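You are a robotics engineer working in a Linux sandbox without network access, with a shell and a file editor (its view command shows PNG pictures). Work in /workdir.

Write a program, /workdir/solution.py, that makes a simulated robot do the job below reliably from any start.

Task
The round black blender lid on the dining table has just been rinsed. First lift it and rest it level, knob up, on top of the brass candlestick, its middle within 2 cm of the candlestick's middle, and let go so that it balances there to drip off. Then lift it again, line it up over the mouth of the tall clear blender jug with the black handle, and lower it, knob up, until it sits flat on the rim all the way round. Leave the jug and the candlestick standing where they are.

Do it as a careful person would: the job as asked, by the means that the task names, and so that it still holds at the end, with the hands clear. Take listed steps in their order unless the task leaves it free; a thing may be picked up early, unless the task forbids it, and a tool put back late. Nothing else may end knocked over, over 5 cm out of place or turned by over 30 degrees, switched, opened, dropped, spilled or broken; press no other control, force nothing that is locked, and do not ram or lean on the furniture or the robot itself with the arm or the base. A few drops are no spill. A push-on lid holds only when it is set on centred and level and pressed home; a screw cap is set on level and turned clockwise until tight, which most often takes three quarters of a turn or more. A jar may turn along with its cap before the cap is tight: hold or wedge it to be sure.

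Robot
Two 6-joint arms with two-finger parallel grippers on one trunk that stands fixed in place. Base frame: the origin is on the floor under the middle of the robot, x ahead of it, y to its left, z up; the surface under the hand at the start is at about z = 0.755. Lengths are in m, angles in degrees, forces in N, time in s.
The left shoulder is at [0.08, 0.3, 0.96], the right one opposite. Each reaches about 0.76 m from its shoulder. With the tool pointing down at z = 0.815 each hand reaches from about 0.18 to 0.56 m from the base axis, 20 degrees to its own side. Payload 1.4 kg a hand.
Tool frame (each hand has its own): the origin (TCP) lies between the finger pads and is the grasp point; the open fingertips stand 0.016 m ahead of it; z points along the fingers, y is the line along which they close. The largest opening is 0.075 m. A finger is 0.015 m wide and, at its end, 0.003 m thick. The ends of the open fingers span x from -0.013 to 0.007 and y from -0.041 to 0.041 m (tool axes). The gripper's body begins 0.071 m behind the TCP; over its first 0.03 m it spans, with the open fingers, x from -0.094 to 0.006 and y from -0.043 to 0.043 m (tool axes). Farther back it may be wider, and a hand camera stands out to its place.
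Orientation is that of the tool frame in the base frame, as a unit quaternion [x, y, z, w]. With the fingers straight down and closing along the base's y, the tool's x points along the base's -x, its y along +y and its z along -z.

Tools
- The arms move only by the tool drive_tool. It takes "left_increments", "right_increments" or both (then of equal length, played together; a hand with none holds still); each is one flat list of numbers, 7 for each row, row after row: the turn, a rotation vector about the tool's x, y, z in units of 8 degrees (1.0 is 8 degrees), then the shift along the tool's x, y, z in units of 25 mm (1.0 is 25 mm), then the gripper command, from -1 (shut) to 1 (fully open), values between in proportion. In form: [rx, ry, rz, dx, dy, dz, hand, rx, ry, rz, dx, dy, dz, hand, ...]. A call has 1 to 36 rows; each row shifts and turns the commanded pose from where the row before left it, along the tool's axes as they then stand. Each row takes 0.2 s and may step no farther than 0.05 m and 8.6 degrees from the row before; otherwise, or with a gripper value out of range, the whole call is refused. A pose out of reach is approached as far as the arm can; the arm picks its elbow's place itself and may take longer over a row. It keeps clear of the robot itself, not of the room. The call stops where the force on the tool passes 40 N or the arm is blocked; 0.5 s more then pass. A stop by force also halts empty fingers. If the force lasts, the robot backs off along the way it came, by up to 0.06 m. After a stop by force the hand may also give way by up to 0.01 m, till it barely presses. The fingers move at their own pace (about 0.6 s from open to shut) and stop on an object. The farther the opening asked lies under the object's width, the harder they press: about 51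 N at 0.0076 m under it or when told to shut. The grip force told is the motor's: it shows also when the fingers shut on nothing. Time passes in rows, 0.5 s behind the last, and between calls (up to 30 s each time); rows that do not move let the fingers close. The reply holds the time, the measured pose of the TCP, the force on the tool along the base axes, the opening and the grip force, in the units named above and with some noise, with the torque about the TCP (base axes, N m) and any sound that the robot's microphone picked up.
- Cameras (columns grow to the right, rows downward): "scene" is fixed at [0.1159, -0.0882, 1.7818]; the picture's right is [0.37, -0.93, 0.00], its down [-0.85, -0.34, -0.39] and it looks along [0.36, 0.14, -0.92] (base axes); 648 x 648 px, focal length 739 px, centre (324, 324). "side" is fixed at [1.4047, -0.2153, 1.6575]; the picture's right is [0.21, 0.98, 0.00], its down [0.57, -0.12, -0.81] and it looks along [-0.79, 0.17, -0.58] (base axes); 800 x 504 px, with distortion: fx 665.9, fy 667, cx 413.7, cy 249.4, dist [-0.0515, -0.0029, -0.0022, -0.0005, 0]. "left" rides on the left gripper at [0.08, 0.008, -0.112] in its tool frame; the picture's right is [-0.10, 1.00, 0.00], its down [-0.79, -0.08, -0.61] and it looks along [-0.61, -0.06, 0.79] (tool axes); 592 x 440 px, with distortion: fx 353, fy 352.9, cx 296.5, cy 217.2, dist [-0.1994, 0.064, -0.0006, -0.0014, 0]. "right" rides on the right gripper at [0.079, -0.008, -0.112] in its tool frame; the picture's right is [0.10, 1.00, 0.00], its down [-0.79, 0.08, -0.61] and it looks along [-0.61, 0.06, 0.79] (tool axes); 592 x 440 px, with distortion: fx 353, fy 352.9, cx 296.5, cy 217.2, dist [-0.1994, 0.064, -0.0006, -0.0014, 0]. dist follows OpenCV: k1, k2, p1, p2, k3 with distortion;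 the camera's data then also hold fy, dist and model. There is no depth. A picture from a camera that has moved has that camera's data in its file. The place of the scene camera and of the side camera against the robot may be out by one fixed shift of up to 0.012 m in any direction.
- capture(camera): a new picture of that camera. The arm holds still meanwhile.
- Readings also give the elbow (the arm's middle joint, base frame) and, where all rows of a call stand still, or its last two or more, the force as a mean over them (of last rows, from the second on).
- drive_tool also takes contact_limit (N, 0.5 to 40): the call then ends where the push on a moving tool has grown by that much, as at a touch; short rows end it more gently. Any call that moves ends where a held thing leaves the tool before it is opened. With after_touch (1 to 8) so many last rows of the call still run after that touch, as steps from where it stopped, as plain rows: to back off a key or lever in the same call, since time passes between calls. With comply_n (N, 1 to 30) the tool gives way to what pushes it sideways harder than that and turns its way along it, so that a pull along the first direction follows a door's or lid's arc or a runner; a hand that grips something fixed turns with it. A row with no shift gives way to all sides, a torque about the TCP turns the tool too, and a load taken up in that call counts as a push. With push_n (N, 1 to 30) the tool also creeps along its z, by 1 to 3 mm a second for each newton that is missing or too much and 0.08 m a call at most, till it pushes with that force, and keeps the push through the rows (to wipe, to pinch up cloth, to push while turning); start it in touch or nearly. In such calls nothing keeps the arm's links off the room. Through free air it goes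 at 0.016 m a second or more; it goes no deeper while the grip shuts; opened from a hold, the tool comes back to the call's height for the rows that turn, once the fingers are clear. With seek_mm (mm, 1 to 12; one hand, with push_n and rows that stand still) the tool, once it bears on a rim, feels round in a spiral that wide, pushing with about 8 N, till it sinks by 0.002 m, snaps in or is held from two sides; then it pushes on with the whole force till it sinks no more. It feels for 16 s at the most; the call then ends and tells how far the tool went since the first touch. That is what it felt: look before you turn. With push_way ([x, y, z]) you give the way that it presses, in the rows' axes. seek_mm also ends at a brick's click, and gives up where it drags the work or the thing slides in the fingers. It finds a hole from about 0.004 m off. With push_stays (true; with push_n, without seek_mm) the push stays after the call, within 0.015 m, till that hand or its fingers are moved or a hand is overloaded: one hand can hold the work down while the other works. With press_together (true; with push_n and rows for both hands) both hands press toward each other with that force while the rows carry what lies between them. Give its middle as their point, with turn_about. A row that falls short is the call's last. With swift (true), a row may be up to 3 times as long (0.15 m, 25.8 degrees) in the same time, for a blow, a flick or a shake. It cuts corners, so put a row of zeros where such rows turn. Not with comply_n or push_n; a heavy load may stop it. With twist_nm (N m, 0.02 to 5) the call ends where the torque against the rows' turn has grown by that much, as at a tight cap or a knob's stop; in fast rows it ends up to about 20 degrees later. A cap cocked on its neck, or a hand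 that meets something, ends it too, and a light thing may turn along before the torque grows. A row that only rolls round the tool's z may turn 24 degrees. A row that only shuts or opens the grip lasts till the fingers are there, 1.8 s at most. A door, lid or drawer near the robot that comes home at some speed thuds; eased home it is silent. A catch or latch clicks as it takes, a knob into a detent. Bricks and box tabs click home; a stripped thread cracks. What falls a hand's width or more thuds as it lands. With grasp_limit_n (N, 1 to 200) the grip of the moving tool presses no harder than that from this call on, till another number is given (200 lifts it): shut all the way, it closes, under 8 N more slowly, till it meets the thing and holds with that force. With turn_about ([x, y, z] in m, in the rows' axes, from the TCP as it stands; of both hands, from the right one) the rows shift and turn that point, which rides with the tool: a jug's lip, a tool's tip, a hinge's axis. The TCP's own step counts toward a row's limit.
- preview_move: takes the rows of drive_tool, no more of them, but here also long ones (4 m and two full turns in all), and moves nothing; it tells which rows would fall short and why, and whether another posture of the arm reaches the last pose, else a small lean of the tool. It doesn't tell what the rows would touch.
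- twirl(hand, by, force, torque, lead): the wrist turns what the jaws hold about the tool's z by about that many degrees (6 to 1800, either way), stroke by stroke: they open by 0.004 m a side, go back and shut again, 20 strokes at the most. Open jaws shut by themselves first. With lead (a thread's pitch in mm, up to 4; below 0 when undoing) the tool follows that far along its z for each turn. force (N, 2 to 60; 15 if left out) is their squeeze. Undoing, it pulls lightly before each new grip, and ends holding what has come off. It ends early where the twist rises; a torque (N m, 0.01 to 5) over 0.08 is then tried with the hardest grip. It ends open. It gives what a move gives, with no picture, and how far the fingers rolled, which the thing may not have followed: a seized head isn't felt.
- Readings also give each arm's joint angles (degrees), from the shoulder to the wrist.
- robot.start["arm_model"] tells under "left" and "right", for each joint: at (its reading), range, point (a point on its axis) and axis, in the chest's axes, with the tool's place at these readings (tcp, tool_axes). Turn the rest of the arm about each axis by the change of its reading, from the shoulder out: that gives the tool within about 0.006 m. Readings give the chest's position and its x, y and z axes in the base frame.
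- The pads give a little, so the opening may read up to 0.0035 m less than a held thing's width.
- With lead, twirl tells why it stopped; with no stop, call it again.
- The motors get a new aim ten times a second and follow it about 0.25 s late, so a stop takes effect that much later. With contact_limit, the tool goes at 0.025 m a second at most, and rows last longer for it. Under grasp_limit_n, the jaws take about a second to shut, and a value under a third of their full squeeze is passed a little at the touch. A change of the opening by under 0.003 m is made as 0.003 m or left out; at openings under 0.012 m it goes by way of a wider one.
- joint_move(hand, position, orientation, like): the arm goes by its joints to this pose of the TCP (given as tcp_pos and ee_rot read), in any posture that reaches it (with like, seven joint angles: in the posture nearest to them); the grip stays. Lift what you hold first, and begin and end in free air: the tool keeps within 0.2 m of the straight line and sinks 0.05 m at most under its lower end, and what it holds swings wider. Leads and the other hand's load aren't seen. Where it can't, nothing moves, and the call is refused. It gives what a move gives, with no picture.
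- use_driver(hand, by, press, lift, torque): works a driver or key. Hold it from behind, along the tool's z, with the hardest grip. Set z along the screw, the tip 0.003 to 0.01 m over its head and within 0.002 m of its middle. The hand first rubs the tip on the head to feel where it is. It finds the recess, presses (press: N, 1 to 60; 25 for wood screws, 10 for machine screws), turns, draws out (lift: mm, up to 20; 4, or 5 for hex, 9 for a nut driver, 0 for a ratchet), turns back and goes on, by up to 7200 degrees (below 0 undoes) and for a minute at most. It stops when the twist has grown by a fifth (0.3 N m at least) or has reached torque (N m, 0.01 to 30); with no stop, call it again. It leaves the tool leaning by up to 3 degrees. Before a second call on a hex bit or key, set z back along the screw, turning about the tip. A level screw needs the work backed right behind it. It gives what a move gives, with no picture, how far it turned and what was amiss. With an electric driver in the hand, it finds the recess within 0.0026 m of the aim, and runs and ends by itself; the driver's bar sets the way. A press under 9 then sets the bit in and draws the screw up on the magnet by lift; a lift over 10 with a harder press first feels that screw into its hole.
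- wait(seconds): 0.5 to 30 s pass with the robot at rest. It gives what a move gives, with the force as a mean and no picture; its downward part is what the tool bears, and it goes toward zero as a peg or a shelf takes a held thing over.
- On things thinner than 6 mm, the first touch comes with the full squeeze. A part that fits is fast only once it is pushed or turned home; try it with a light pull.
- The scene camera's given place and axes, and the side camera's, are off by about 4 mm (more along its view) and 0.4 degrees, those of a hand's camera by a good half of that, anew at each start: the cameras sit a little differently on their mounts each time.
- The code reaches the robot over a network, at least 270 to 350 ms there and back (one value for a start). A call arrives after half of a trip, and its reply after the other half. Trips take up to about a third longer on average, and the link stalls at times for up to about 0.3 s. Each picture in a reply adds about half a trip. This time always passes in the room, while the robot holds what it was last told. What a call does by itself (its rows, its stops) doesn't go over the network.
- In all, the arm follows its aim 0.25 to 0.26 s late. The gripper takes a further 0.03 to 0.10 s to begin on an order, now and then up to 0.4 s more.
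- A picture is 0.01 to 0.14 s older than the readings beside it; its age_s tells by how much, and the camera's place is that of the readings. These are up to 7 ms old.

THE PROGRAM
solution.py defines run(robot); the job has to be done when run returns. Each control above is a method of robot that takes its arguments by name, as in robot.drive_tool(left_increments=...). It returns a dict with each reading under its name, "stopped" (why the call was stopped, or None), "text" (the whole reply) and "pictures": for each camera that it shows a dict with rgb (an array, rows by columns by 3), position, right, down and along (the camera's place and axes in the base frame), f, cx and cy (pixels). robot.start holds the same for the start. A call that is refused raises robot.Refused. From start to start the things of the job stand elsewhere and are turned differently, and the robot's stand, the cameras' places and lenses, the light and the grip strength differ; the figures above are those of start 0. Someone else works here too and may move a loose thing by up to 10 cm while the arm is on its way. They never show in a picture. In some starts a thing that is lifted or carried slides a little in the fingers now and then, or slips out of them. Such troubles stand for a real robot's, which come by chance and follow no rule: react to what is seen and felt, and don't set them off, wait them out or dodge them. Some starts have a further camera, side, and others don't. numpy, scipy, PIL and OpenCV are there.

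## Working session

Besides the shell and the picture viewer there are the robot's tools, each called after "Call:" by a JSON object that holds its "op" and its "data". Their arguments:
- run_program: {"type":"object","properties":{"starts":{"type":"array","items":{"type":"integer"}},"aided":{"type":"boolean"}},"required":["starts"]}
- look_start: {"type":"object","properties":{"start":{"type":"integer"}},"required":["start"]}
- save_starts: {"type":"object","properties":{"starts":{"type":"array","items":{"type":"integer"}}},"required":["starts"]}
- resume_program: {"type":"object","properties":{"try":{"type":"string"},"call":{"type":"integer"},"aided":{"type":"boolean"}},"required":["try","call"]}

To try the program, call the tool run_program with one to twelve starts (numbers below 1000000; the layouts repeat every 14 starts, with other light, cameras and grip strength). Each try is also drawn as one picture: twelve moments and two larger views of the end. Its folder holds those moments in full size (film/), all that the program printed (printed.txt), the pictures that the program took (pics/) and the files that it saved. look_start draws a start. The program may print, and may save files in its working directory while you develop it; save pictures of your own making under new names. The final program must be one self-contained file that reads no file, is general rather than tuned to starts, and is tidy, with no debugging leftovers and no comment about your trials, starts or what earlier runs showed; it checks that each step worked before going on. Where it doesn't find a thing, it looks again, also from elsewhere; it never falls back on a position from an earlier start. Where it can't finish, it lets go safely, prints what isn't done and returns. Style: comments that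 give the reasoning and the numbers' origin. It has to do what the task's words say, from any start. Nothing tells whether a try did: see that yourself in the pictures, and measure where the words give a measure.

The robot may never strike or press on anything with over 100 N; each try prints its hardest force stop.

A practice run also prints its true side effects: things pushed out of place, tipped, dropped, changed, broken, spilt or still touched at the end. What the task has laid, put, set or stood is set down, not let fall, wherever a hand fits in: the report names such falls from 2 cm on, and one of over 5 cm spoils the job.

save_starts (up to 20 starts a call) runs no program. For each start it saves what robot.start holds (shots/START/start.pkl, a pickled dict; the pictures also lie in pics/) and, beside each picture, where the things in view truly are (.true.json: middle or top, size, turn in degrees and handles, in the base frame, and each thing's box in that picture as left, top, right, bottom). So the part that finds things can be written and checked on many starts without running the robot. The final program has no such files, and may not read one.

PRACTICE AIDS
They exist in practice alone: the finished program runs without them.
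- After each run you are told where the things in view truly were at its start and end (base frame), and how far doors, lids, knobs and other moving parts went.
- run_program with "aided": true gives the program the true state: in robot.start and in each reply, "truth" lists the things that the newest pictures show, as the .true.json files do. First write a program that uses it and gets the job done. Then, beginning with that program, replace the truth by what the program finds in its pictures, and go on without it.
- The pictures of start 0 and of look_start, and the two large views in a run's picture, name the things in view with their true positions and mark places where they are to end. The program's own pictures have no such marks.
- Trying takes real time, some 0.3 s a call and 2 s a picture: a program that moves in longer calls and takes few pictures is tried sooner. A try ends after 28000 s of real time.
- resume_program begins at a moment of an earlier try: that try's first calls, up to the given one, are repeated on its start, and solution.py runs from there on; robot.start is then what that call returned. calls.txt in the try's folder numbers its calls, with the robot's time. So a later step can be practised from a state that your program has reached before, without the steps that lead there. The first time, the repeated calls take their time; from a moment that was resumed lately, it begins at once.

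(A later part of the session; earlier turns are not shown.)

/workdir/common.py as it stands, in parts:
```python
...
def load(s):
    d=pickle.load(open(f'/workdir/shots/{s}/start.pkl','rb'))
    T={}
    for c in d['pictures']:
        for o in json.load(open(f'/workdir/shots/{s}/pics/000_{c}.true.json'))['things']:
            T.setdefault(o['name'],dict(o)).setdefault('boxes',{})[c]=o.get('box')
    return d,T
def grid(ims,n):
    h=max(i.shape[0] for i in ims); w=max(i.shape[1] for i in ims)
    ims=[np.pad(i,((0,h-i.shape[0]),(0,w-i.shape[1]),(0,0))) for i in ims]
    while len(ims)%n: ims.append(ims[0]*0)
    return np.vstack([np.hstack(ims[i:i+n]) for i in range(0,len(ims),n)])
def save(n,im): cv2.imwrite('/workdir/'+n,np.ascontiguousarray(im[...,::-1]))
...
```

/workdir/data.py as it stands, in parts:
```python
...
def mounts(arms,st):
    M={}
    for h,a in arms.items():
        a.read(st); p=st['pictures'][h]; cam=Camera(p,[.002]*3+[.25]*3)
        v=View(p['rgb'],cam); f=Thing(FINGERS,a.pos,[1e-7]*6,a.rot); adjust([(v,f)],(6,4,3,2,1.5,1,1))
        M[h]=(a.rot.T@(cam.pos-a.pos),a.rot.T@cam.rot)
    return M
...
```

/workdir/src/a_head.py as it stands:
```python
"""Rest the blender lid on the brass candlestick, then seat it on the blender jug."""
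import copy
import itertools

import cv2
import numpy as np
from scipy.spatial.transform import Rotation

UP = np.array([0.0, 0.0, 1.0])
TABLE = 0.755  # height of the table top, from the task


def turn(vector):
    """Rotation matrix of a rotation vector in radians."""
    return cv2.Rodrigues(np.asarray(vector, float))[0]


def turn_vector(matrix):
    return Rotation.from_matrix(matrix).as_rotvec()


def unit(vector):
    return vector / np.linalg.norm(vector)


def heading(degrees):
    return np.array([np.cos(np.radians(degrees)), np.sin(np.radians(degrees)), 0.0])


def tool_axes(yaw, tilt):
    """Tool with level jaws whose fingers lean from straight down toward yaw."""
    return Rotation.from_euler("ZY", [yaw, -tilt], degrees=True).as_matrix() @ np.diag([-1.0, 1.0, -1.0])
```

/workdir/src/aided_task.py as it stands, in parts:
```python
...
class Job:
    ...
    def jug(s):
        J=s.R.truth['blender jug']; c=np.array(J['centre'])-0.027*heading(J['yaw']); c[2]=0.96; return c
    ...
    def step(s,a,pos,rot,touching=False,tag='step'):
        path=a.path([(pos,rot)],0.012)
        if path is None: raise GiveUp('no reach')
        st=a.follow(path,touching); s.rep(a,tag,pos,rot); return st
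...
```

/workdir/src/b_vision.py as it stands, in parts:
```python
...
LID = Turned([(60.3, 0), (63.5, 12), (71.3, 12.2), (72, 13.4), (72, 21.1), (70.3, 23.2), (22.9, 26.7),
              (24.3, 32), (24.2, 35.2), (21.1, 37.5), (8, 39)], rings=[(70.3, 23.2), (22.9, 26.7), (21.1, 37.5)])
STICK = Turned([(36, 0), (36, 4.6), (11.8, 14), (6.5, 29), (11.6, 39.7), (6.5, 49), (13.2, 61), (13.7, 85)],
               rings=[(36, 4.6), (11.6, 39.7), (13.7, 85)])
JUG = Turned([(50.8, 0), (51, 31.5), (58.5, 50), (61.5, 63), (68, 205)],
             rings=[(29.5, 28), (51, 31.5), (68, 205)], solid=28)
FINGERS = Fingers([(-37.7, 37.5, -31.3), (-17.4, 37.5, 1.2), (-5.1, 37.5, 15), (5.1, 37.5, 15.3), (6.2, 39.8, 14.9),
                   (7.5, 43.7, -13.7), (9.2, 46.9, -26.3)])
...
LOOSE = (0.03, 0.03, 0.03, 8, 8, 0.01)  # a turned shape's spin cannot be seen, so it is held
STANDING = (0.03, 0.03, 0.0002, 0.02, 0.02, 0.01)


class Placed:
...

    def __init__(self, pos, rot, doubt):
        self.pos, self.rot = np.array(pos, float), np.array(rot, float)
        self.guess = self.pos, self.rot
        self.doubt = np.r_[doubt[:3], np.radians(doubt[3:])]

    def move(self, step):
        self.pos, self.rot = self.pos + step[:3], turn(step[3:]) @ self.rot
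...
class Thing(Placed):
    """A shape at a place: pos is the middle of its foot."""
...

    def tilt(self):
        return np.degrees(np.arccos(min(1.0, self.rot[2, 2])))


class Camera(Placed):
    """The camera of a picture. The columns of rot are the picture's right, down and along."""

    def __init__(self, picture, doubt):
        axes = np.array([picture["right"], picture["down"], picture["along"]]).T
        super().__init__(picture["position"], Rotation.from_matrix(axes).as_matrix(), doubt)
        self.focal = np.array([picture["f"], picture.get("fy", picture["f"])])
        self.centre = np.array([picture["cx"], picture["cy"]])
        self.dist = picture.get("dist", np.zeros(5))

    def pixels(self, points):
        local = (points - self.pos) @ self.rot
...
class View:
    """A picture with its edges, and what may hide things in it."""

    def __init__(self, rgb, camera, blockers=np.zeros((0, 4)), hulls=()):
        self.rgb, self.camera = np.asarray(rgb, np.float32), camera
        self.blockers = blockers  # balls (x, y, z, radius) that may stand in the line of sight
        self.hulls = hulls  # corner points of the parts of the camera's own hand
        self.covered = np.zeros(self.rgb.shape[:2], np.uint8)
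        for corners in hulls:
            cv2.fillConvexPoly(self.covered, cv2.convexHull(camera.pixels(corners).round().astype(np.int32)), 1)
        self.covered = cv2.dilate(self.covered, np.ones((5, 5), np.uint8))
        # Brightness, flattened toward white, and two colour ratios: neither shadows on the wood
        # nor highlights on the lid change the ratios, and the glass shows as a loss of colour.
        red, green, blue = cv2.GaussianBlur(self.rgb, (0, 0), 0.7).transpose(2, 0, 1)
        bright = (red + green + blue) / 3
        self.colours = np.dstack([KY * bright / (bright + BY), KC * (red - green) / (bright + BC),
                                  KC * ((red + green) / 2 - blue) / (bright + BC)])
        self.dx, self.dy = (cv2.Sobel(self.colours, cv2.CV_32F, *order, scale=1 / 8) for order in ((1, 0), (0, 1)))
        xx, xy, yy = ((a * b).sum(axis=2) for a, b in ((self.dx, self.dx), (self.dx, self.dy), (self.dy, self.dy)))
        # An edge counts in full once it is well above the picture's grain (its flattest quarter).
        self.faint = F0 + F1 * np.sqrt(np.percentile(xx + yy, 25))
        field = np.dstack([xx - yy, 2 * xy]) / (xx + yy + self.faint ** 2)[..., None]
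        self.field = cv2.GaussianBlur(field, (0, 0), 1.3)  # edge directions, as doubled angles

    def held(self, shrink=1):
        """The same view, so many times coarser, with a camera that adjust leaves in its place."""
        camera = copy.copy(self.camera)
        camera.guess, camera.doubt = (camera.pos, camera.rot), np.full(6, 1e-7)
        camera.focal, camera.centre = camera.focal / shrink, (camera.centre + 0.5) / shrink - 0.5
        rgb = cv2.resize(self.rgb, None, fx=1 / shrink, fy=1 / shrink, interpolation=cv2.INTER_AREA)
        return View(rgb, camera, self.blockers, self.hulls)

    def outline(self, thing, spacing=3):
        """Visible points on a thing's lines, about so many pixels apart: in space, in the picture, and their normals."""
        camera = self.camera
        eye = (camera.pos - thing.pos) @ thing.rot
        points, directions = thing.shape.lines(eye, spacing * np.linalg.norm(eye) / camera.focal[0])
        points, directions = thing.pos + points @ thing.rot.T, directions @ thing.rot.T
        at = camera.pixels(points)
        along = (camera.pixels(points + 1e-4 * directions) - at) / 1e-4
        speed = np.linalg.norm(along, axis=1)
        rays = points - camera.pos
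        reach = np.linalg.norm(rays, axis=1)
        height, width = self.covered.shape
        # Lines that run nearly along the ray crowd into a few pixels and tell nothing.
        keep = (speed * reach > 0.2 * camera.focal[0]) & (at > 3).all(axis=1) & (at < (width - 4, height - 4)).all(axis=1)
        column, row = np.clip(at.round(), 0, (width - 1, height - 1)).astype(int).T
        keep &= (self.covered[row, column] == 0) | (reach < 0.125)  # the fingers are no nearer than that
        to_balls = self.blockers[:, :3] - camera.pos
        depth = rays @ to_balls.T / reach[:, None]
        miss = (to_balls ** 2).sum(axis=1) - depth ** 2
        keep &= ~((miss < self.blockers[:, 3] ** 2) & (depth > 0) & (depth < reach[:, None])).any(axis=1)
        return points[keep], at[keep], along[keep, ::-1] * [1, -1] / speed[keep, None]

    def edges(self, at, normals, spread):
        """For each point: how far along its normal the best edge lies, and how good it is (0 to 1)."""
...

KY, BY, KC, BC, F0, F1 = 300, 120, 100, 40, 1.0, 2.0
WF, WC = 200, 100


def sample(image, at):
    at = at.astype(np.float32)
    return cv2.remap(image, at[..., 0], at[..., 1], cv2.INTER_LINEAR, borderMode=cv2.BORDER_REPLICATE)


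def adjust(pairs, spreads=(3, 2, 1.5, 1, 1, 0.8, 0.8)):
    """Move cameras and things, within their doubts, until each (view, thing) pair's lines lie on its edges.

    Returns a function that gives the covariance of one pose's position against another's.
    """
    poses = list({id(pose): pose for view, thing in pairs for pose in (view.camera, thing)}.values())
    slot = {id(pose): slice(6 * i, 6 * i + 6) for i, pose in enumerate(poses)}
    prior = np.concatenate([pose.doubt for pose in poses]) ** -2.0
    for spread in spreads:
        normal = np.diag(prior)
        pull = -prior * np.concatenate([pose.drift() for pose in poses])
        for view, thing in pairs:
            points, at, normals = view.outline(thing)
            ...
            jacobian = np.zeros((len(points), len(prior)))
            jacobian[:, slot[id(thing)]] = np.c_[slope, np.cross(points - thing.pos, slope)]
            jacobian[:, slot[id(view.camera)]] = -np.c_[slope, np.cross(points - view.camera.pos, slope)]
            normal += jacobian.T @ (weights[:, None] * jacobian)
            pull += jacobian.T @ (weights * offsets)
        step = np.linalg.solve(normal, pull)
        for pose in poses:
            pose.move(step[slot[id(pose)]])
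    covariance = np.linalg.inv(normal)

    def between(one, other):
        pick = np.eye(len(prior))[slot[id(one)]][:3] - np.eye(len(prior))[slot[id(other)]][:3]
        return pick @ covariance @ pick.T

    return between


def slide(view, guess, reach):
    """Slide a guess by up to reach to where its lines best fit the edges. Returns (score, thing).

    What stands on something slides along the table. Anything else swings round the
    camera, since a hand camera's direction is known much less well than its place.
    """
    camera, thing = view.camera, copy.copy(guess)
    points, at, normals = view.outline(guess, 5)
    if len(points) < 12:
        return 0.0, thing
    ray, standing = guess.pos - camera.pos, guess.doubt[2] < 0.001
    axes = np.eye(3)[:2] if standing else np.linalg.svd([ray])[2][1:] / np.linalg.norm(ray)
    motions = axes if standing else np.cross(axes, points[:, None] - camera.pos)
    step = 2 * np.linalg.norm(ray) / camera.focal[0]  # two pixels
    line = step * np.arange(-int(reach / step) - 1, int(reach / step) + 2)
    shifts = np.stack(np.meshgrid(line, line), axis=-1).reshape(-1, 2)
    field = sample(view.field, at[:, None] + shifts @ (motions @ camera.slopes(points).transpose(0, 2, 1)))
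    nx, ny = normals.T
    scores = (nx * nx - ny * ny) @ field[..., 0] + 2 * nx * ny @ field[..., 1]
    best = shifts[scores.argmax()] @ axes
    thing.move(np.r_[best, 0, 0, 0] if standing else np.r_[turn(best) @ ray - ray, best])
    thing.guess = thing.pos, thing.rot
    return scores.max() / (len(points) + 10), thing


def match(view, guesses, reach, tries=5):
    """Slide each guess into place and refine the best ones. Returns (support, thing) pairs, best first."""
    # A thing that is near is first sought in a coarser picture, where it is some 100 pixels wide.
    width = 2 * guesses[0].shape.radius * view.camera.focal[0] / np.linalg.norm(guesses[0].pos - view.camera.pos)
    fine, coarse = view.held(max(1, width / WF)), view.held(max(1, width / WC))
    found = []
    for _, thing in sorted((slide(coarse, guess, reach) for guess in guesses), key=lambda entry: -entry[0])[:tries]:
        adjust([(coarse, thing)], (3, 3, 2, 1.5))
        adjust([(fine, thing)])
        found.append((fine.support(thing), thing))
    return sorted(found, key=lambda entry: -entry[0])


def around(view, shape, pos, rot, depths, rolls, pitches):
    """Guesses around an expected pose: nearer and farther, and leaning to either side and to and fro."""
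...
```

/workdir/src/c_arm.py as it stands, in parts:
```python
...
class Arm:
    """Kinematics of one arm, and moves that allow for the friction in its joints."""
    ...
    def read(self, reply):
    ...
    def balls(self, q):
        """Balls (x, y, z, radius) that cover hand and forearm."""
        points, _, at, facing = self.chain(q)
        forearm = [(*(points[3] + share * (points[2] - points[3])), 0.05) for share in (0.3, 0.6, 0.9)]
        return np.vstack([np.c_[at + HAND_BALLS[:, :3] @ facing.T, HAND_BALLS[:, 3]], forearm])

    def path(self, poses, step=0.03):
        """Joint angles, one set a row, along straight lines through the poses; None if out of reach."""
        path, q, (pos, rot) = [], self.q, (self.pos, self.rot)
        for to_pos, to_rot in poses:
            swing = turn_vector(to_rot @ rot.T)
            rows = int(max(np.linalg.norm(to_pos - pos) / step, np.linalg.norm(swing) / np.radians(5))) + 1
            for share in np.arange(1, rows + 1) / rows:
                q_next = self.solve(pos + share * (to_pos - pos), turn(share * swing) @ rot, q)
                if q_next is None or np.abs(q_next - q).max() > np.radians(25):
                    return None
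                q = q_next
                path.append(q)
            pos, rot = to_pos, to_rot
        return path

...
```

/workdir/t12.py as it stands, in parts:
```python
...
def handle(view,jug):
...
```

```bash
cd /workdir && cp -r src src_v1 && python - <<'E'
import re
p='src/b_vision.py'; s=open(p).read()
s=s.replace('''    def __init__(self, pos, rot, doubt):
        self.pos, self.rot = np.array(pos, float), np.array(rot, float)
''','''    def __init__(self, pos, rot, doubt):
        self.place(pos, rot, doubt)

    def place(self, pos, rot, doubt):
        self.pos, self.rot = np.array(pos, float), np.array(rot, float)
''')
s=s.replace('''STANDING = (0.03, 0.03, 0.0002, 0.02, 0.02, 0.01)
''','''STANDING = (0.03, 0.03, 0.0002, 0.02, 0.02, 0.01)
FIXED = (1e-7,) * 6
''')
s=s.replace('''    def tilt(self):
        return np.degrees(np.arccos(min(1.0, self.rot[2, 2])))
''','''    def tilt(self):
        return np.degrees(np.arccos(min(1.0, self.rot[2, 2])))

    def lean(self):
        """The shortest turn from upright to this thing's axis."""
        axis = np.cross(UP, self.rot[:, 2])
        return turn(axis / max(np.linalg.norm(axis), 1e-9) * np.radians(self.tilt()))

    def hull(self, grown):
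        """Points round the shape, grown on all sides."""
        middle = self.shape.height / 2
        points = [(r + grown) * heading(angle) + (z + grown * np.sign(z - middle)) * UP
                  for r, z in self.shape.profile for angle in range(0, 360, 20)]
        return self.pos + np.array(points) @ self.rot.T
''')
old=s[s.index('    def __init__(self, rgb, camera, blockers'):s.index('        # Brightness, flattened')]
s=s.replace(old,'''    def __init__(self, rgb, camera, blockers=np.zeros((0, 4))):
        self.rgb, self.camera = np.asarray(rgb, np.float32), camera
        self.blockers = blockers  # balls (x, y, z, radius) that may stand in the line of sight
        self.covered = np.zeros(self.rgb.shape[:2], np.uint8)  # pixels that are known to show something nearer
''')
s=s.replace('''KY * bright / (bright + BY), KC * (red - green) / (bright + BC),
                                  KC * ((red + green) / 2 - blue) / (bright + BC)])''','''300 * bright / (bright + 120), 100 * (red - green) / (bright + 40),
                                  100 * ((red + green) / 2 - blue) / (bright + 40)])''')
s=s.replace('self.colours','colours').replace('F0 + F1 * np','1 + 2 * np')
s=s.replace('''KY, BY, KC, BC, F0, F1 = 300, 120, 100, 40, 1.0, 2.0
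WF, WC = 200, 100


''','')
old=s[s.index('    def held(self'):s.index('    def outline(')]
s=s.replace(old,'''    def pinned(self, play=1e-7):
        """The same view with a camera of its own, which adjust may only shift by about play."""
        view = copy.copy(self)
        view.camera = copy.copy(self.camera)
        view.camera.place(self.camera.pos, self.camera.rot, (play,) * 3 + FIXED[3:])
        return view

    def coarser(self, shrink):
        """The same view, pinned, with pixels so many times as large."""
        if shrink <= 1:
            return self.pinned()
        camera = self.pinned().camera
        camera.focal, camera.centre = camera.focal / shrink, (camera.centre + 0.5) / shrink - 0.5
        rgb, covered = (cv2.resize(image, None, fx=1 / shrink, fy=1 / shrink, interpolation=cv2.INTER_AREA)
                        for image in (self.rgb, self.covered))
        view = View(rgb, camera, self.blockers)
        view.covered = covered
        return view

    def without(self, *hulls):
        """The same view, blind to what lies behind these clouds of points."""
        view = copy.copy(self)
        view.covered = self.covered.copy()
        for corners in hulls:
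            outline = cv2.convexHull(self.camera.pixels(corners).round().astype(np.int32))
            cv2.fillConvexPoly(view.covered, outline, 1)
            cv2.polylines(view.covered, [outline], True, 1, 5)
        return view

''')
s=s.replace("view.held(max(1, width / WF)), view.held(max(1, width / WC))","view.coarser(width / 200), view.coarser(width / 100)")
s=s.replace('''    """Move cameras and things, within their doubts, until each (view, thing) pair's lines lie on its edges.

    Returns a function that gives the covariance of one pose's position against another's.
    """''','''    """Move cameras and things, within their doubts, until each (view, thing) pair's lines lie on its edges.

    Each round looks for edges within about its spread (pixels) and takes one least-squares step.
    """''')
old=s[s.index('    covariance = np.linalg.inv'):s.index('def slide(')]
s=s.replace(old,'\n\n')
s=s.replace('#SHAPES\n','').replace('#END\n','')
open(p,'w').write(s)

p='src/c_arm.py'; s=open(p).read()
s=s.replace('''            rows = int(max(np.linalg.norm(to_pos - pos) / step, np.linalg.norm(swing) / np.radians(5))) + 1
            for share in np.arange(1, rows + 1) / rows:
''','''            rows = int(1.3 * max(np.linalg.norm(to_pos - pos) / step, np.linalg.norm(swing) / np.radians(5))) + 1
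            # Starting and ending gently keeps the soft joints from swinging past their aim.
            for share in (1 - np.cos(np.pi * np.arange(1, rows + 1) / rows)) / 2:
''')
open(p,'w').write(s)
E
cat > src/e_eyes.py <<'E'


# ---------------------------------------------------------------- finding and measuring

SURE = 0.38  # support that tells a true outline (0.45 and more) from a chance one (0.3 or so)
SEAT = {STICK: STICK.height, JUG: JUG.height - 0.012}  # where the lid's foot ends; its plug is 12 mm long
# Where to seek things: the part of the table that an arm reaches, beyond the robot's own round foot.
SPOTS = [np.array([x, y, TABLE]) for x in np.arange(0.38, 0.8, 0.1) for y in np.arange(-0.45, 0.5, 0.1)]
# Corners of one open finger and of the rails that the fingers run on (tool frame).
FINGER_HULL = np.array([(-5, 37.5, 15.5), (6, 37.5, 15.5), (6, 40, 15.5), (11, 68, -52), (11, 37.5, -52),
                        (-20, 37.5, 1), (-60, 37.5, -62), (-20, 66, -45)]) / 1000
RAIL_HULL = np.array(list(itertools.product((-0.094, 0.006), (-0.06, 0.06), (-0.10, -0.065))))
# The middle line of the jug's handle: distance from the jug's axis, and height.
HANDLE = np.array([(80, 183), (90, 183), (100, 182), (109, 176), (113, 165), (113, 150), (113, 130),
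                   (113, 110), (110, 90), (100, 80)]) / 1000


class Eyes:
    """Takes pictures and turns them into views."""

    def __init__(self, robot, arms):
        self.robot, self.arms, self.mounts = robot, arms, {}
        for arm in arms:
            # A hand's camera sits a little off its given place; the fingers in its picture show how.
            picture = robot.start["pictures"][arm.hand]
            camera = Camera(picture, (0.002, 0.002, 0.002, 0.25, 0.25, 0.25))
            fingers = Thing(FINGERS, arm.pos, FIXED, arm.rot)
            adjust([(View(picture["rgb"], camera), fingers)], (6, 4, 3, 2, 1.5, 1, 1))
            self.mounts[arm] = arm.rot.T @ (camera.pos - arm.pos), arm.rot.T @ camera.rot

    def hand_view(self, arm):
        picture = self.robot.capture(camera=arm.hand)["pictures"][arm.hand]
        camera = Camera(picture, FIXED)
        camera.place(arm.pos + arm.rot @ self.mounts[arm][0], arm.rot @ self.mounts[arm][1], FIXED)
        finger = FINGER_HULL + [0, (arm.width - 0.075) / 2, 0]
        hulls = (arm.pos + corners @ arm.rot.T for corners in (finger, finger * [1, -1, 1], RAIL_HULL))
        return View(picture["rgb"], camera).without(*hulls)

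    def fixed_view(self, name="scene"):
        picture = self.robot.capture(camera=name)["pictures"][name]
        # The balls that cover the arms are generous; shrunk a little they hide less of what is in fact seen.
        arms = np.vstack([arm.balls(arm.q) for arm in self.arms]) * [1, 1, 1, 0.8]
        return View(picture["rgb"], Camera(picture, FIXED), arms)

    def lid_from(self, arm, pos, rot, reach):
        """The lid near an expected pose as the arm's own camera sees it, or None."""
        view = self.hand_view(arm)
        guesses = around(view, LID, pos, rot, reach * np.linspace(-0.5, 0.5, 5), (-4, 0, 4), (-4, 0, 4))
        support, lid = match(view, guesses, reach)[0]
        return lid if support > SURE else None


def find_standing(view, shape, spots, reach=0.052, bar=SURE):
    """The shape standing upright within reach of one of the spots, in a fixed camera's view, or None."""
    support, thing = match(view, [Thing(shape, spot, STANDING) for spot in spots], reach)[0]
    return thing if support > bar else None


def handle_bearings(view, jug):
    """Directions from the jug's axis, in degrees, in which a dark band may be its handle."""
    bearings, contrasts = np.arange(0, 360, 4), []
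    for bearing in bearings:
        line = jug.pos + HANDLE[:, :1] * heading(bearing) + HANDLE[:, 1:] * UP
        across = np.array([-0.016, -0.003, 0.003, 0.016])[:, None] * heading(bearing + 90)  # it is 18 mm thick
        light = np.log(sample(view.rgb, view.camera.pixels(line[:, None] + across))[..., 0] + 10)
        contrasts.append(np.mean(light[:, [0, 3]].min(axis=1) - light[:, 1:3].min(axis=1)))
    # Where no direction stands out, many are kept, and the jug gets a wide berth all round.
    return bearings[contrasts >= max(contrasts) - max(0.12, max(contrasts) / 4)]


class Gauge:
    """Measures the lid against its target, in the frame of the scene camera.

    The free hand's camera, which looks from the side, shows height, tilt and sideways offset.
    It shows distance poorly, and the scene camera's view from above makes up for that.
    """

    def __init__(self, eyes, watcher, target):
        self.eyes, self.watcher = eyes, watcher
        self.target = Thing(target.shape, target.pos, FIXED)
        self.station = None  # the pose of the watcher's camera

    def side_view(self, lid):
        """A view from the watcher whose camera is placed by the target in it, or None."""
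        view, target = self.eyes.hand_view(self.watcher), self.target
        camera = view.camera
        as_read = camera.pos, camera.rot
        if self.station:
            # A still arm only creeps, and the first picture showed the most of the target.
            camera.place(*self.station, (0.0006, 0.0006, 0.0006, 0.2, 0.2, 0.2))
            uncovered = view.without(lid.hull(0.004))
            adjust([(uncovered, target)])
            if uncovered.support(target) > 0.3:
                return view
            camera.place(*as_read, FIXED)  # the play in the wrist has let the hand swing
        guesses = around(view, target.shape, target.pos, np.eye(3), np.linspace(-0.03, 0.03, 5), range(-6, 7, 3), (-2, 2))
        support, seen = match(view, guesses, 0.08, 8)[0]
        if support < SURE:
            return None
        # The target stands upright, and in the direction in which the scene camera found it.
        ray, due = seen.lean().T @ (seen.pos - camera.pos), target.pos - camera.pos
        righting = turn(UP * (np.arctan2(due[1], due[0]) - np.arctan2(ray[1], ray[0]))) @ seen.lean().T
        camera.place(target.pos + righting @ (camera.pos - seen.pos), righting @ camera.rot, FIXED)
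        self.station = camera.pos, camera.rot
        return view

    def measure(self, expected, reach):
        """The lid within reach of where it is expected, or None unless both cameras agree on it."""
        side = self.side_view(expected)
        if side is None:
            return None
        above, fits = self.eyes.fixed_view(), []
        guesses = around(side, LID, expected.pos, expected.rot, (-reach / 2, 0, reach / 2), (-4, 0, 4), (-4, 0, 4))
        for _, seen in match(side, guesses, reach)[:2]:
            ray = unit(seen.pos - side.camera.pos)
            nearest = seen.pos + ray * (ray @ (expected.pos - seen.pos))
            for farther in np.linspace(-reach, reach, 2 * round(reach / 0.007) + 1):
                lid = Thing(LID, nearest + farther * ray, LOOSE, seen.rot)
                views = side.pinned(PS), above.pinned(PA)  # each is tied to the target about that well
                adjust([(view, lid) for view in views], (4, 3, 2, 1.5, 1, 0.8))
                fits.append(([view.support(lid) for view in views], lid))
        supports, lid = max(fits, key=lambda fit: sum(fit[0]))
        self.last = supports, sorted([(round(sum(f[0]),2)) for f in fits if np.linalg.norm(f[1].pos-lid.pos)>.004])[-1:], side, above
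        return lid if min(supports) > 0.3 else None
PS, PA = 0.0015, 0.0015
E
cat > vis.py <<'E'
import os
src=''.join(open('/workdir/src/'+f).read() for f in ('a_head.py','b_vision.py','c_arm.py','d_plan.py','e_eyes.py'))
exec(compile(src,'joined','exec'))
E
sed -n '4,$p' <<'E' >/dev/null
E
python - <<'E'
open('/workdir/vis.py','a').write('''from common import load,grid,save,crop,logpics,proj,rect
import pickle,glob,copy,time
np.set_printoptions(precision=2,suppress=True,linewidth=200)
def true_foot(K,name):
    o=K[name]; c=np.array(o['centre'],float)
    if name=='blender jug': c-=0.024*heading(o['yaw']); c[2]=0.755
    elif name=='brass candlestick': c[2]=0.755
    else:
        c[2]-=0.0195
        if abs(c[2]-0.755)<0.0012: c[2]=0.755
    return c
NAMES={'lid':'blender lid','stick':'brass candlestick','jug':'blender jug'}
def draw(view,things,size=320,gamma=.6,flip=False):
    A=[view.outline(t) for t in things]; at=np.vstack([a[1] for a in A])
    if len(at)==0: return np.zeros((size,size,3),np.uint8)
    lo,hi=at.min(0),at.max(0); c=(lo+hi)/2; h=(hi-lo).max()/2+10; s=size/2/h*(-1 if flip else 1)
    M=np.array([[s,0,size/2-s*c[0]],[0,s,size/2-s*c[1]]])
    im=cv2.warpAffine((255*(view.rgb/255)**gamma).astype(np.uint8),M,(size,size),flags=cv2.INTER_CUBIC)
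    for _,at,n in A:
        if not len(at): continue
        o,g=view.edges(at,n,1.0); q=g*np.exp(-.5*(o/.9)**2)
        for u,k in zip(at,q): cv2.circle(im,tuple(((M[:,:2]@u+M[:,2])*16).astype(int)),14,(0,255,0) if k>.4 else (255,0,0),-1,cv2.LINE_AA,4)
    return im
RUNS=['006_start0','007_start1','007_start2','006_start3','006_start4']+['007_start%d'%i for i in range(5,14)]
class Replay:
    def __init__(s,run):
        s.L=pickle.load(open(f'/workdir/runs/{run}/log.pkl','rb')); s.start=s.L[0][1]
        s.arms={h:Arm(s,h) for h in ('left','right')}; s.eyes=Eyes(s,list(s.arms.values()))
    def goto(s,tag):
        s.pics={}
        for t,r in s.L:
            if t=='capture '+tag: s.pics.update(r['pictures']); s.K=r['known']; st=r['state']
        for a in s.arms.values(): a.read(st)
    def capture(s,camera): return {'pictures':{camera:s.pics[camera]}}
    def foot(s,n): return true_foot(s.K,NAMES[n])
''')
E
cat > t18.py <<'E'
from vis import *
import sys,vis
rng=np.random.default_rng(1)
name=sys.argv[1]; SH={'stick':STICK,'jug':JUG}[name]; E=[]; ims=[]; mode=sys.argv[3]
for run in RUNS:
    R=Replay(run); w=R.arms['left' if name=='stick' else 'right']
    R.goto('survey'); sv=R.eyes.fixed_view(); T=find_standing(sv,SH,[R.foot(name)],.03)
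    if mode=='C': T.place(T.pos,T.rot,(.03,.03,.008,.4,.4,.01)); adjust([(sv,T)])
    G=Gauge(R.eyes,w,T); out=[]
    for stage in('hover','low','left'):
        R.goto(name+' '+stage); t0=time.time(); d=R.foot('lid')-R.foot(name)
        lid=G.measure(Thing(LID,T.pos+d+rng.normal(0,.008 if stage=='hover' else .002,3),LOOSE),.03 if stage=='hover' else .012)
        sup,alt,side,above=G.last
        if lid is None: out.append('NONE %s'%np.array(sup)); continue
        e=(T.rot.T@(lid.pos-T.pos)-d)*1000; ray=unit((T.pos-side.camera.pos)*[1,1,0]); e=np.array([e@ray,e@np.cross(UP,ray),e[2]]); E.append(e)
        out.append('%.2f %.2f %s %s t%.1f/%d'%(*sup,alt,e.round(1),lid.tilt(),R.K[NAMES['lid']]['tilt']))
        if stage=='hover': ims+=[draw(side,[T,lid],256,flip=True),draw(above,[lid],256)]
    print(run[9:].ljust(2),' | '.join(out),'%.1fs'%(time.time()-t0))
E=np.array(E); print(np.median(E,0),E.std(0))
save('m%s.png'%sys.argv[2],grid(ims,8))
E
export OMP_NUM_THREADS=1; (python t18.py stick 0 A > o0.txt 2>&1 & python t18.py jug 1 A > o1.txt 2>&1; wait); cat o0.txt o1.txt
```

```text
0  0.43 0.36 [np.float64(0.42)] [-2.5 -0.6  2.8] t3.0/2 | 0.42 0.37 [] [-2.8 -0.   2.8] t2.4/2 | 0.44 0.51 [] [-2.3  0.   4.4] t1.5/0 0.6s
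1  0.53 0.40 [np.float64(0.67)] [-1.8 -1.6  0.6] t1.6/2 | 0.48 0.41 [] [-1.8 -0.9  1.2] t2.1/2 | 0.54 0.46 [] [-3.5  1.2  2.8] t0.1/0 0.7s
2  0.51 0.63 [np.float64(0.57)] [-1.3 -1.4  1.4] t1.9/2 | 0.43 0.62 [np.float64(0.54)] [-0.7 -0.9  1.5] t2.7/3 | 0.48 0.54 [] [-1.2  0.2  3.3] t0.2/0 0.6s
3  0.44 0.49 [np.float64(0.72)] [-2.6  1.6  3.7] t1.5/1 | 0.43 0.50 [np.float64(0.41)] [-3.3  0.5  4.6] t2.2/2 | 0.44 0.56 [] [-3.   1.   5.7] t0.4/0 0.7s
4  0.46 0.45 [np.float64(0.63)] [-2.3 -0.   3.1] t1.7/2 | 0.42 0.45 [np.float64(0.54)] [-1.8 -0.2  2.9] t2.2/2 | 0.46 0.48 [] [-2.1 -0.1  3.1] t0.3/0 0.7s
5  0.44 0.50 [np.float64(0.58)] [-3.   0.1  3.4] t1.7/1 | 0.40 0.41 [] [-3.   0.5  3.3] t2.8/2 | 0.44 0.55 [] [-2.6  0.6  3.9] t0.6/0 0.7s
6  0.45 0.55 [np.float64(0.64)] [-1.1  1.9  2.5] t2.3/2 | 0.48 0.55 [np.float64(0.67)] [-2.1  1.8  3.1] t2.6/2 | 0.44 0.54 [] [-2.4  1.1  5.7] t1.0/0 0.7s
7  0.51 0.50 [np.float64(0.81)] [-2.1  0.3  1.8] t2.2/2 | 0.49 0.50 [] [-2.   0.2  1.6] t2.9/3 | 0.53 0.60 [] [-1.3  0.7  3.8] t0.2/0 0.7s
8  0.51 0.47 [np.float64(0.64)] [-4.4 -0.2  2.4] t1.2/1 | 0.51 0.45 [np.float64(0.68)] [-2.9 -0.2  3. ] t1.6/2 | 0.56 0.60 [] [-3.   0.4  3.7] t0.1/0 0.7s
9  0.47 0.47 [np.float64(0.81)] [ 0.1 -0.7  2.2] t1.9/2 | 0.47 0.49 [] [-1.2 -0.8  2.5] t2.0/2 | 0.54 0.56 [] [-2.   0.4  3.5] t0.0/0 0.7s
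10 0.41 0.50 [np.float64(0.48)] [-2.4  0.   2.7] t1.2/1 | 0.40 0.54 [] [-2.6 -0.7  3.3] t2.6/2 | 0.48 0.67 [] [-2.3 -0.   4.8] t0.4/0 0.6s
11 0.46 0.49 [np.float64(0.58)] [-1.   1.4  0.1] t1.1/1 | 0.43 0.48 [] [0.2 1.8 0.8] t2.6/2 | 0.49 0.46 [np.float64(0.59)] [-0.9  1.6  1.4] t0.1/0 0.6s
12 0.46 0.55 [np.float64(0.76)] [-2.4  0.3  2.8] t2.2/2 | 0.46 0.54 [] [-2.5  0.1  2.5] t3.1/3 | 0.48 0.56 [np.float64(0.81)] [-2.1  1.2  4.8] t0.8/0 0.6s
13 0.45 0.36 [np.float64(0.61)] [-2.6 -1.3  2.5] t2.1/2 | 0.43 0.33 [np.float64(0.45)] [-2.3 -0.5  2.7] t2.3/2 | 0.45 0.51 [] [-3.1  0.1  4. ] t0.5/0 0.6s
[-2.28  0.11  2.85] [0.91 0.87 1.25]
0  0.50 0.54 [np.float64(0.86)] [-1.7  1.5  0.8] t3.9/3 | 0.54 0.56 [np.float64(0.78)] [-3.3  1.2  1.3] t3.9/4 | 0.55 0.60 [] [-2.6 -0.6  3.1] t1.6/0 0.6s
1  0.51 0.42 [np.float64(0.67)] [ 0.5 -1.5 -0.6] t1.6/1 | 0.55 0.46 [] [-0.2 -0.   0.5] t2.0/1 | 0.63 0.45 [] [-0.6 -0.2  1.3] t0.8/0 0.6s
2  0.46 0.54 [np.float64(0.92)] [-3.2  1.1  2.6] t2.2/1 | 0.50 0.57 [np.float64(0.93)] [-2.9  0.8  1.7] t2.8/2 | 0.56 0.58 [] [-2.9  0.1  3.5] t0.8/0 0.6s
3  0.52 0.62 [np.float64(0.61)] [-0.   0.5  2.4] t1.0/2 | 0.49 0.64 [] [0.4 2.1 3.2] t2.5/3 | 0.64 0.54 [] [-0.9  2.5  5.5] t0.8/0 0.6s
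4  0.55 0.56 [np.float64(1.07)] [ 0.  -0.1 -0.4] t1.6/1 | 0.53 0.58 [] [ 1.6 -1.4  0.3] t2.1/1 | 0.60 0.48 [] [ 2.8 -0.8  0.1] t0.6/0 0.7s
5  0.44 0.58 [np.float64(0.98)] [-0.1 -1.2  0.3] t1.1/3 | 0.48 0.55 [np.float64(0.94)] [-1.6 -0.   0.3] t1.8/3 | 0.58 0.58 [] [-1.1  0.7  1.7] t1.2/0 0.7s
6  0.52 0.53 [np.float64(0.58)] [-0.7 -0.4 -0.3] t4.2/4 | 0.51 0.57 [] [-1.5 -0.2  0. ] t5.2/5 | 0.61 0.45 [np.float64(0.65)] [-1.7 -2.2  1.1] t0.5/0 0.6s
7  0.69 0.54 [np.float64(0.95)] [ 1.3 -1.1 -0.8] t1.1/1 | 0.52 0.59 [] [ 0.2 -0.9  0.5] t1.2/0 | 0.61 0.64 [] [-0.4 -0.8  2.3] t1.1/0 0.6s
8  0.49 0.46 [np.float64(0.7)] [ 0.3  1.9 -1.8] t4.4/4 | 0.52 0.43 [np.float64(0.8)] [-1.9  0.8 -0.9] t4.3/4 | 0.60 0.52 [] [-0.1  0.4  2. ] t0.8/0 0.6s
9  0.76 0.53 [np.float64(1.0)] [3.6 3.1 0.4] t1.4/1 | 0.53 0.52 [np.float64(0.94)] [-1.9  0.9  7. ] t3.8/1 | 0.61 0.62 [np.float64(1.21)] [-7.8  0.2 11.3] t1.3/0 0.6s
10 0.62 0.58 [np.float64(0.68)] [ 0.9 -1.3  0.2] t2.2/2 | 0.53 0.65 [] [ 1.4 -1.1  1. ] t2.1/2 | 0.62 0.60 [] [0.2 0.2 3.2] t0.6/0 0.6s
11 0.66 0.48 [np.float64(1.04)] [-2.5  0.2 -0.7] t1.1/1 | 0.53 0.48 [np.float64(0.95)] [-2.   0.7 -0.1] t1.5/1 | 0.63 0.50 [np.float64(0.84)] [0.8 0.5 2.6] t0.6/0 0.6s
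12 0.43 0.40 [np.float64(0.82)] [-3.7 -0.1 -9.9] t1.0/3 | 0.54 0.47 [np.float64(0.88)] [-0.3 -0.2 -0.1] t4.2/3 | 0.66 0.60 [np.float64(1.05)] [-1.3 -1.   6.3] t0.6/0 0.7s
13 0.45 0.45 [np.float64(0.89)] [  3.5  -3.3 -14.6] t4.5/4 | 0.54 0.48 [np.float64(0.88)] [-1.7  0.  -1.5] t4.7/4 | 0.58 0.48 [np.float64(1.03)] [-1.7 -3.3  0.7] t0.7/0 0.6s
[-0.68 -0.03  0.61] [2.04 1.31 3.84]
```

```bash
cd /workdir && cat > t19.py <<'E'
from vis import *
rng=np.random.default_rng(1); ims=[]
for run in RUNS[12:]:
    R=Replay(run); w=R.arms['right']; name='jug'
    R.goto('survey'); sv=R.eyes.fixed_view(); T=find_standing(sv,JUG,[R.foot(name)],.03)
    G=Gauge(R.eyes,w,T); R.goto('jug hover'); d=R.foot('lid')-R.foot(name)
    for k in range(3):
        ex=Thing(LID,T.pos+d+rng.normal(0,.008,3),LOOSE); side=G.side_view(ex); reach=.03
        guesses = around(side, LID, ex.pos, ex.rot, (-reach / 2, 0, reach / 2), (-4, 0, 4), (-4, 0, 4))
        F=match(side,guesses,reach,12)
        print(run,[('%.2f'%s,((t.pos-T.pos-d)*1000).round().tolist()) for s,t in F])
        co=side.coarser(1.4); S=sorted([slide(co,g,reach) for g in guesses],key=lambda e:-e[0])
        print('   ',[('%.2f'%s,round((t.pos-T.pos-d)[2]*1000)) for s,t in S[:12]])
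    ims+=[draw(side,[F[0][1]],400,flip=True),draw(side,[S[0][1]],400,flip=True)]
save('m0.png',grid(ims,4))
E
python t19.py
```

```text
007_start12 [('0.62', [2.0, 6.0, -1.0]), ('0.61', [3.0, 9.0, -1.0]), ('0.61', [3.0, 10.0, -1.0]), ('0.61', [3.0, 8.0, -1.0]), ('0.61', [4.0, 13.0, -1.0]), ('0.61', [3.0, 9.0, -1.0]), ('0.47', [-4.0, -5.0, -10.0]), ('0.40', [6.0, 27.0, -3.0]), ('0.40', [3.0, 32.0, -9.0]), ('0.39', [3.0, 30.0, -9.0]), ('0.37', [-0.0, 2.0, -6.0]), ('0.36', [-1.0, -1.0, -6.0])]
    [('0.53', 0), ('0.52', -3), ('0.51', -3), ('0.51', 0), ('0.51', 0), ('0.48', -9), ('0.48', -6), ('0.47', -3), ('0.47', -9), ('0.47', -3), ('0.46', -9), ('0.46', -8)]
007_start12 [('0.61', [3.0, 9.0, -1.0]), ('0.61', [3.0, 9.0, -1.0]), ('0.61', [3.0, 9.0, -1.0]), ('0.49', [-4.0, -6.0, -15.0]), ('0.47', [-4.0, -5.0, -10.0]), ('0.46', [-4.0, -6.0, -10.0]), ('0.43', [-4.0, -11.0, -11.0]), ('0.42', [4.0, 37.0, -9.0]), ('0.42', [5.0, 23.0, -3.0]), ('0.40', [2.0, 26.0, -9.0]), ('0.37', [3.0, 12.0, -3.0]), ('0.34', [6.0, 30.0, -5.0])]
    [('0.51', 1), ('0.51', 1), ('0.50', -2), ('0.49', -2), ('0.48', -2), ('0.48', -5), ('0.47', -5), ('0.47', -11), ('0.46', -13), ('0.45', 1), ('0.45', -8), ('0.45', -14)]
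007_start12 [('0.62', [1.0, 2.0, -1.0]), ('0.61', [3.0, 10.0, -1.0]), ('0.61', [3.0, 9.0, -1.0]), ('0.61', [3.0, 9.0, -1.0]), ('0.61', [3.0, 8.0, -1.0]), ('0.46', [-4.0, -6.0, -10.0]), ('0.46', [-4.0, -5.0, -10.0]), ('0.42', [4.0, 37.0, -9.0]), ('0.40', [2.0, 21.0, -3.0]), ('0.38', [14.0, 48.0, -9.0]), ('0.37', [-0.0, 13.0, -8.0]), ('0.37', [-0.0, 2.0, -6.0])]
    [('0.53', 0), ('0.52', 0), ('0.51', -3), ('0.50', -3), ('0.50', 0), ('0.48', -8), ('0.47', -5), ('0.47', -6), ('0.47', -3), ('0.46', -8), ('0.46', -9), ('0.46', -14)]
007_start13 [('0.66', [1.0, -1.0, -1.0]), ('0.66', [1.0, -0.0, -1.0]), ('0.66', [1.0, -0.0, -1.0]), ('0.44', [12.0, 10.0, -12.0]), ('0.44', [1.0, 4.0, -16.0]), ('0.44', [1.0, 4.0, -16.0]), ('0.43', [6.0, 9.0, -11.0]), ('0.38', [-11.0, -10.0, -12.0]), ('0.37', [11.0, 28.0, -12.0]), ('0.36', [15.0, 25.0, -6.0]), ('0.31', [-13.0, -28.0, -17.0]), ('0.30', [21.0, 56.0, -15.0])]
    [('0.52', -1), ('0.51', -1), ('0.47', -10), ('0.46', -12), ('0.45', -9), ('0.45', -15), ('0.45', -15), ('0.45', -12), ('0.44', -10), ('0.43', -12), ('0.43', -17), ('0.42', -4)]
007_start13 [('0.66', [1.0, -1.0, -1.0]), ('0.66', [1.0, -1.0, -1.0]), ('0.66', [1.0, -0.0, -1.0]), ('0.44', [1.0, 4.0, -16.0]), ('0.44', [1.0, 4.0, -16.0]), ('0.44', [-7.0, 2.0, -41.0]), ('0.43', [7.0, 11.0, -11.0]), ('0.43', [4.0, 7.0, -15.0]), ('0.42', [-3.0, 51.0, -32.0]), ('0.34', [-16.0, -32.0, -16.0]), ('0.33', [-15.0, -30.0, -16.0]), ('0.33', [-1.0, -18.0, -31.0])]
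    [('0.48', -13), ('0.46', -12), ('0.46', -1), ('0.45', -1), ('0.45', -16), ('0.44', -10), ('0.44', -29), ('0.42', -17), ('0.42', -33), ('0.42', -18), ('0.42', -12), ('0.41', -15)]
007_start13 [('0.66', [1.0, -1.0, -1.0]), ('0.45', [4.0, 6.0, -15.0]), ('0.45', [-0.0, 6.0, -42.0]), ('0.44', [11.0, 10.0, -12.0]), ('0.44', [1.0, 4.0, -16.0]), ('0.43', [6.0, 10.0, -11.0]), ('0.43', [10.0, 2.0, -13.0]), ('0.39', [-4.0, -8.0, -12.0]), ('0.39', [-4.0, -8.0, -12.0]), ('0.36', [17.0, 32.0, -7.0]), ('0.34', [-17.0, -32.0, -16.0]), ('0.33', [-16.0, -31.0, -16.0])]
    [('0.51', 1), ('0.49', 1), ('0.48', -2), ('0.47', -2), ('0.46', -11), ('0.44', -17), ('0.44', -16), ('0.43', -30), ('0.43', -8), ('0.43', -17), ('0.43', -10), ('0.43', -13)]
```

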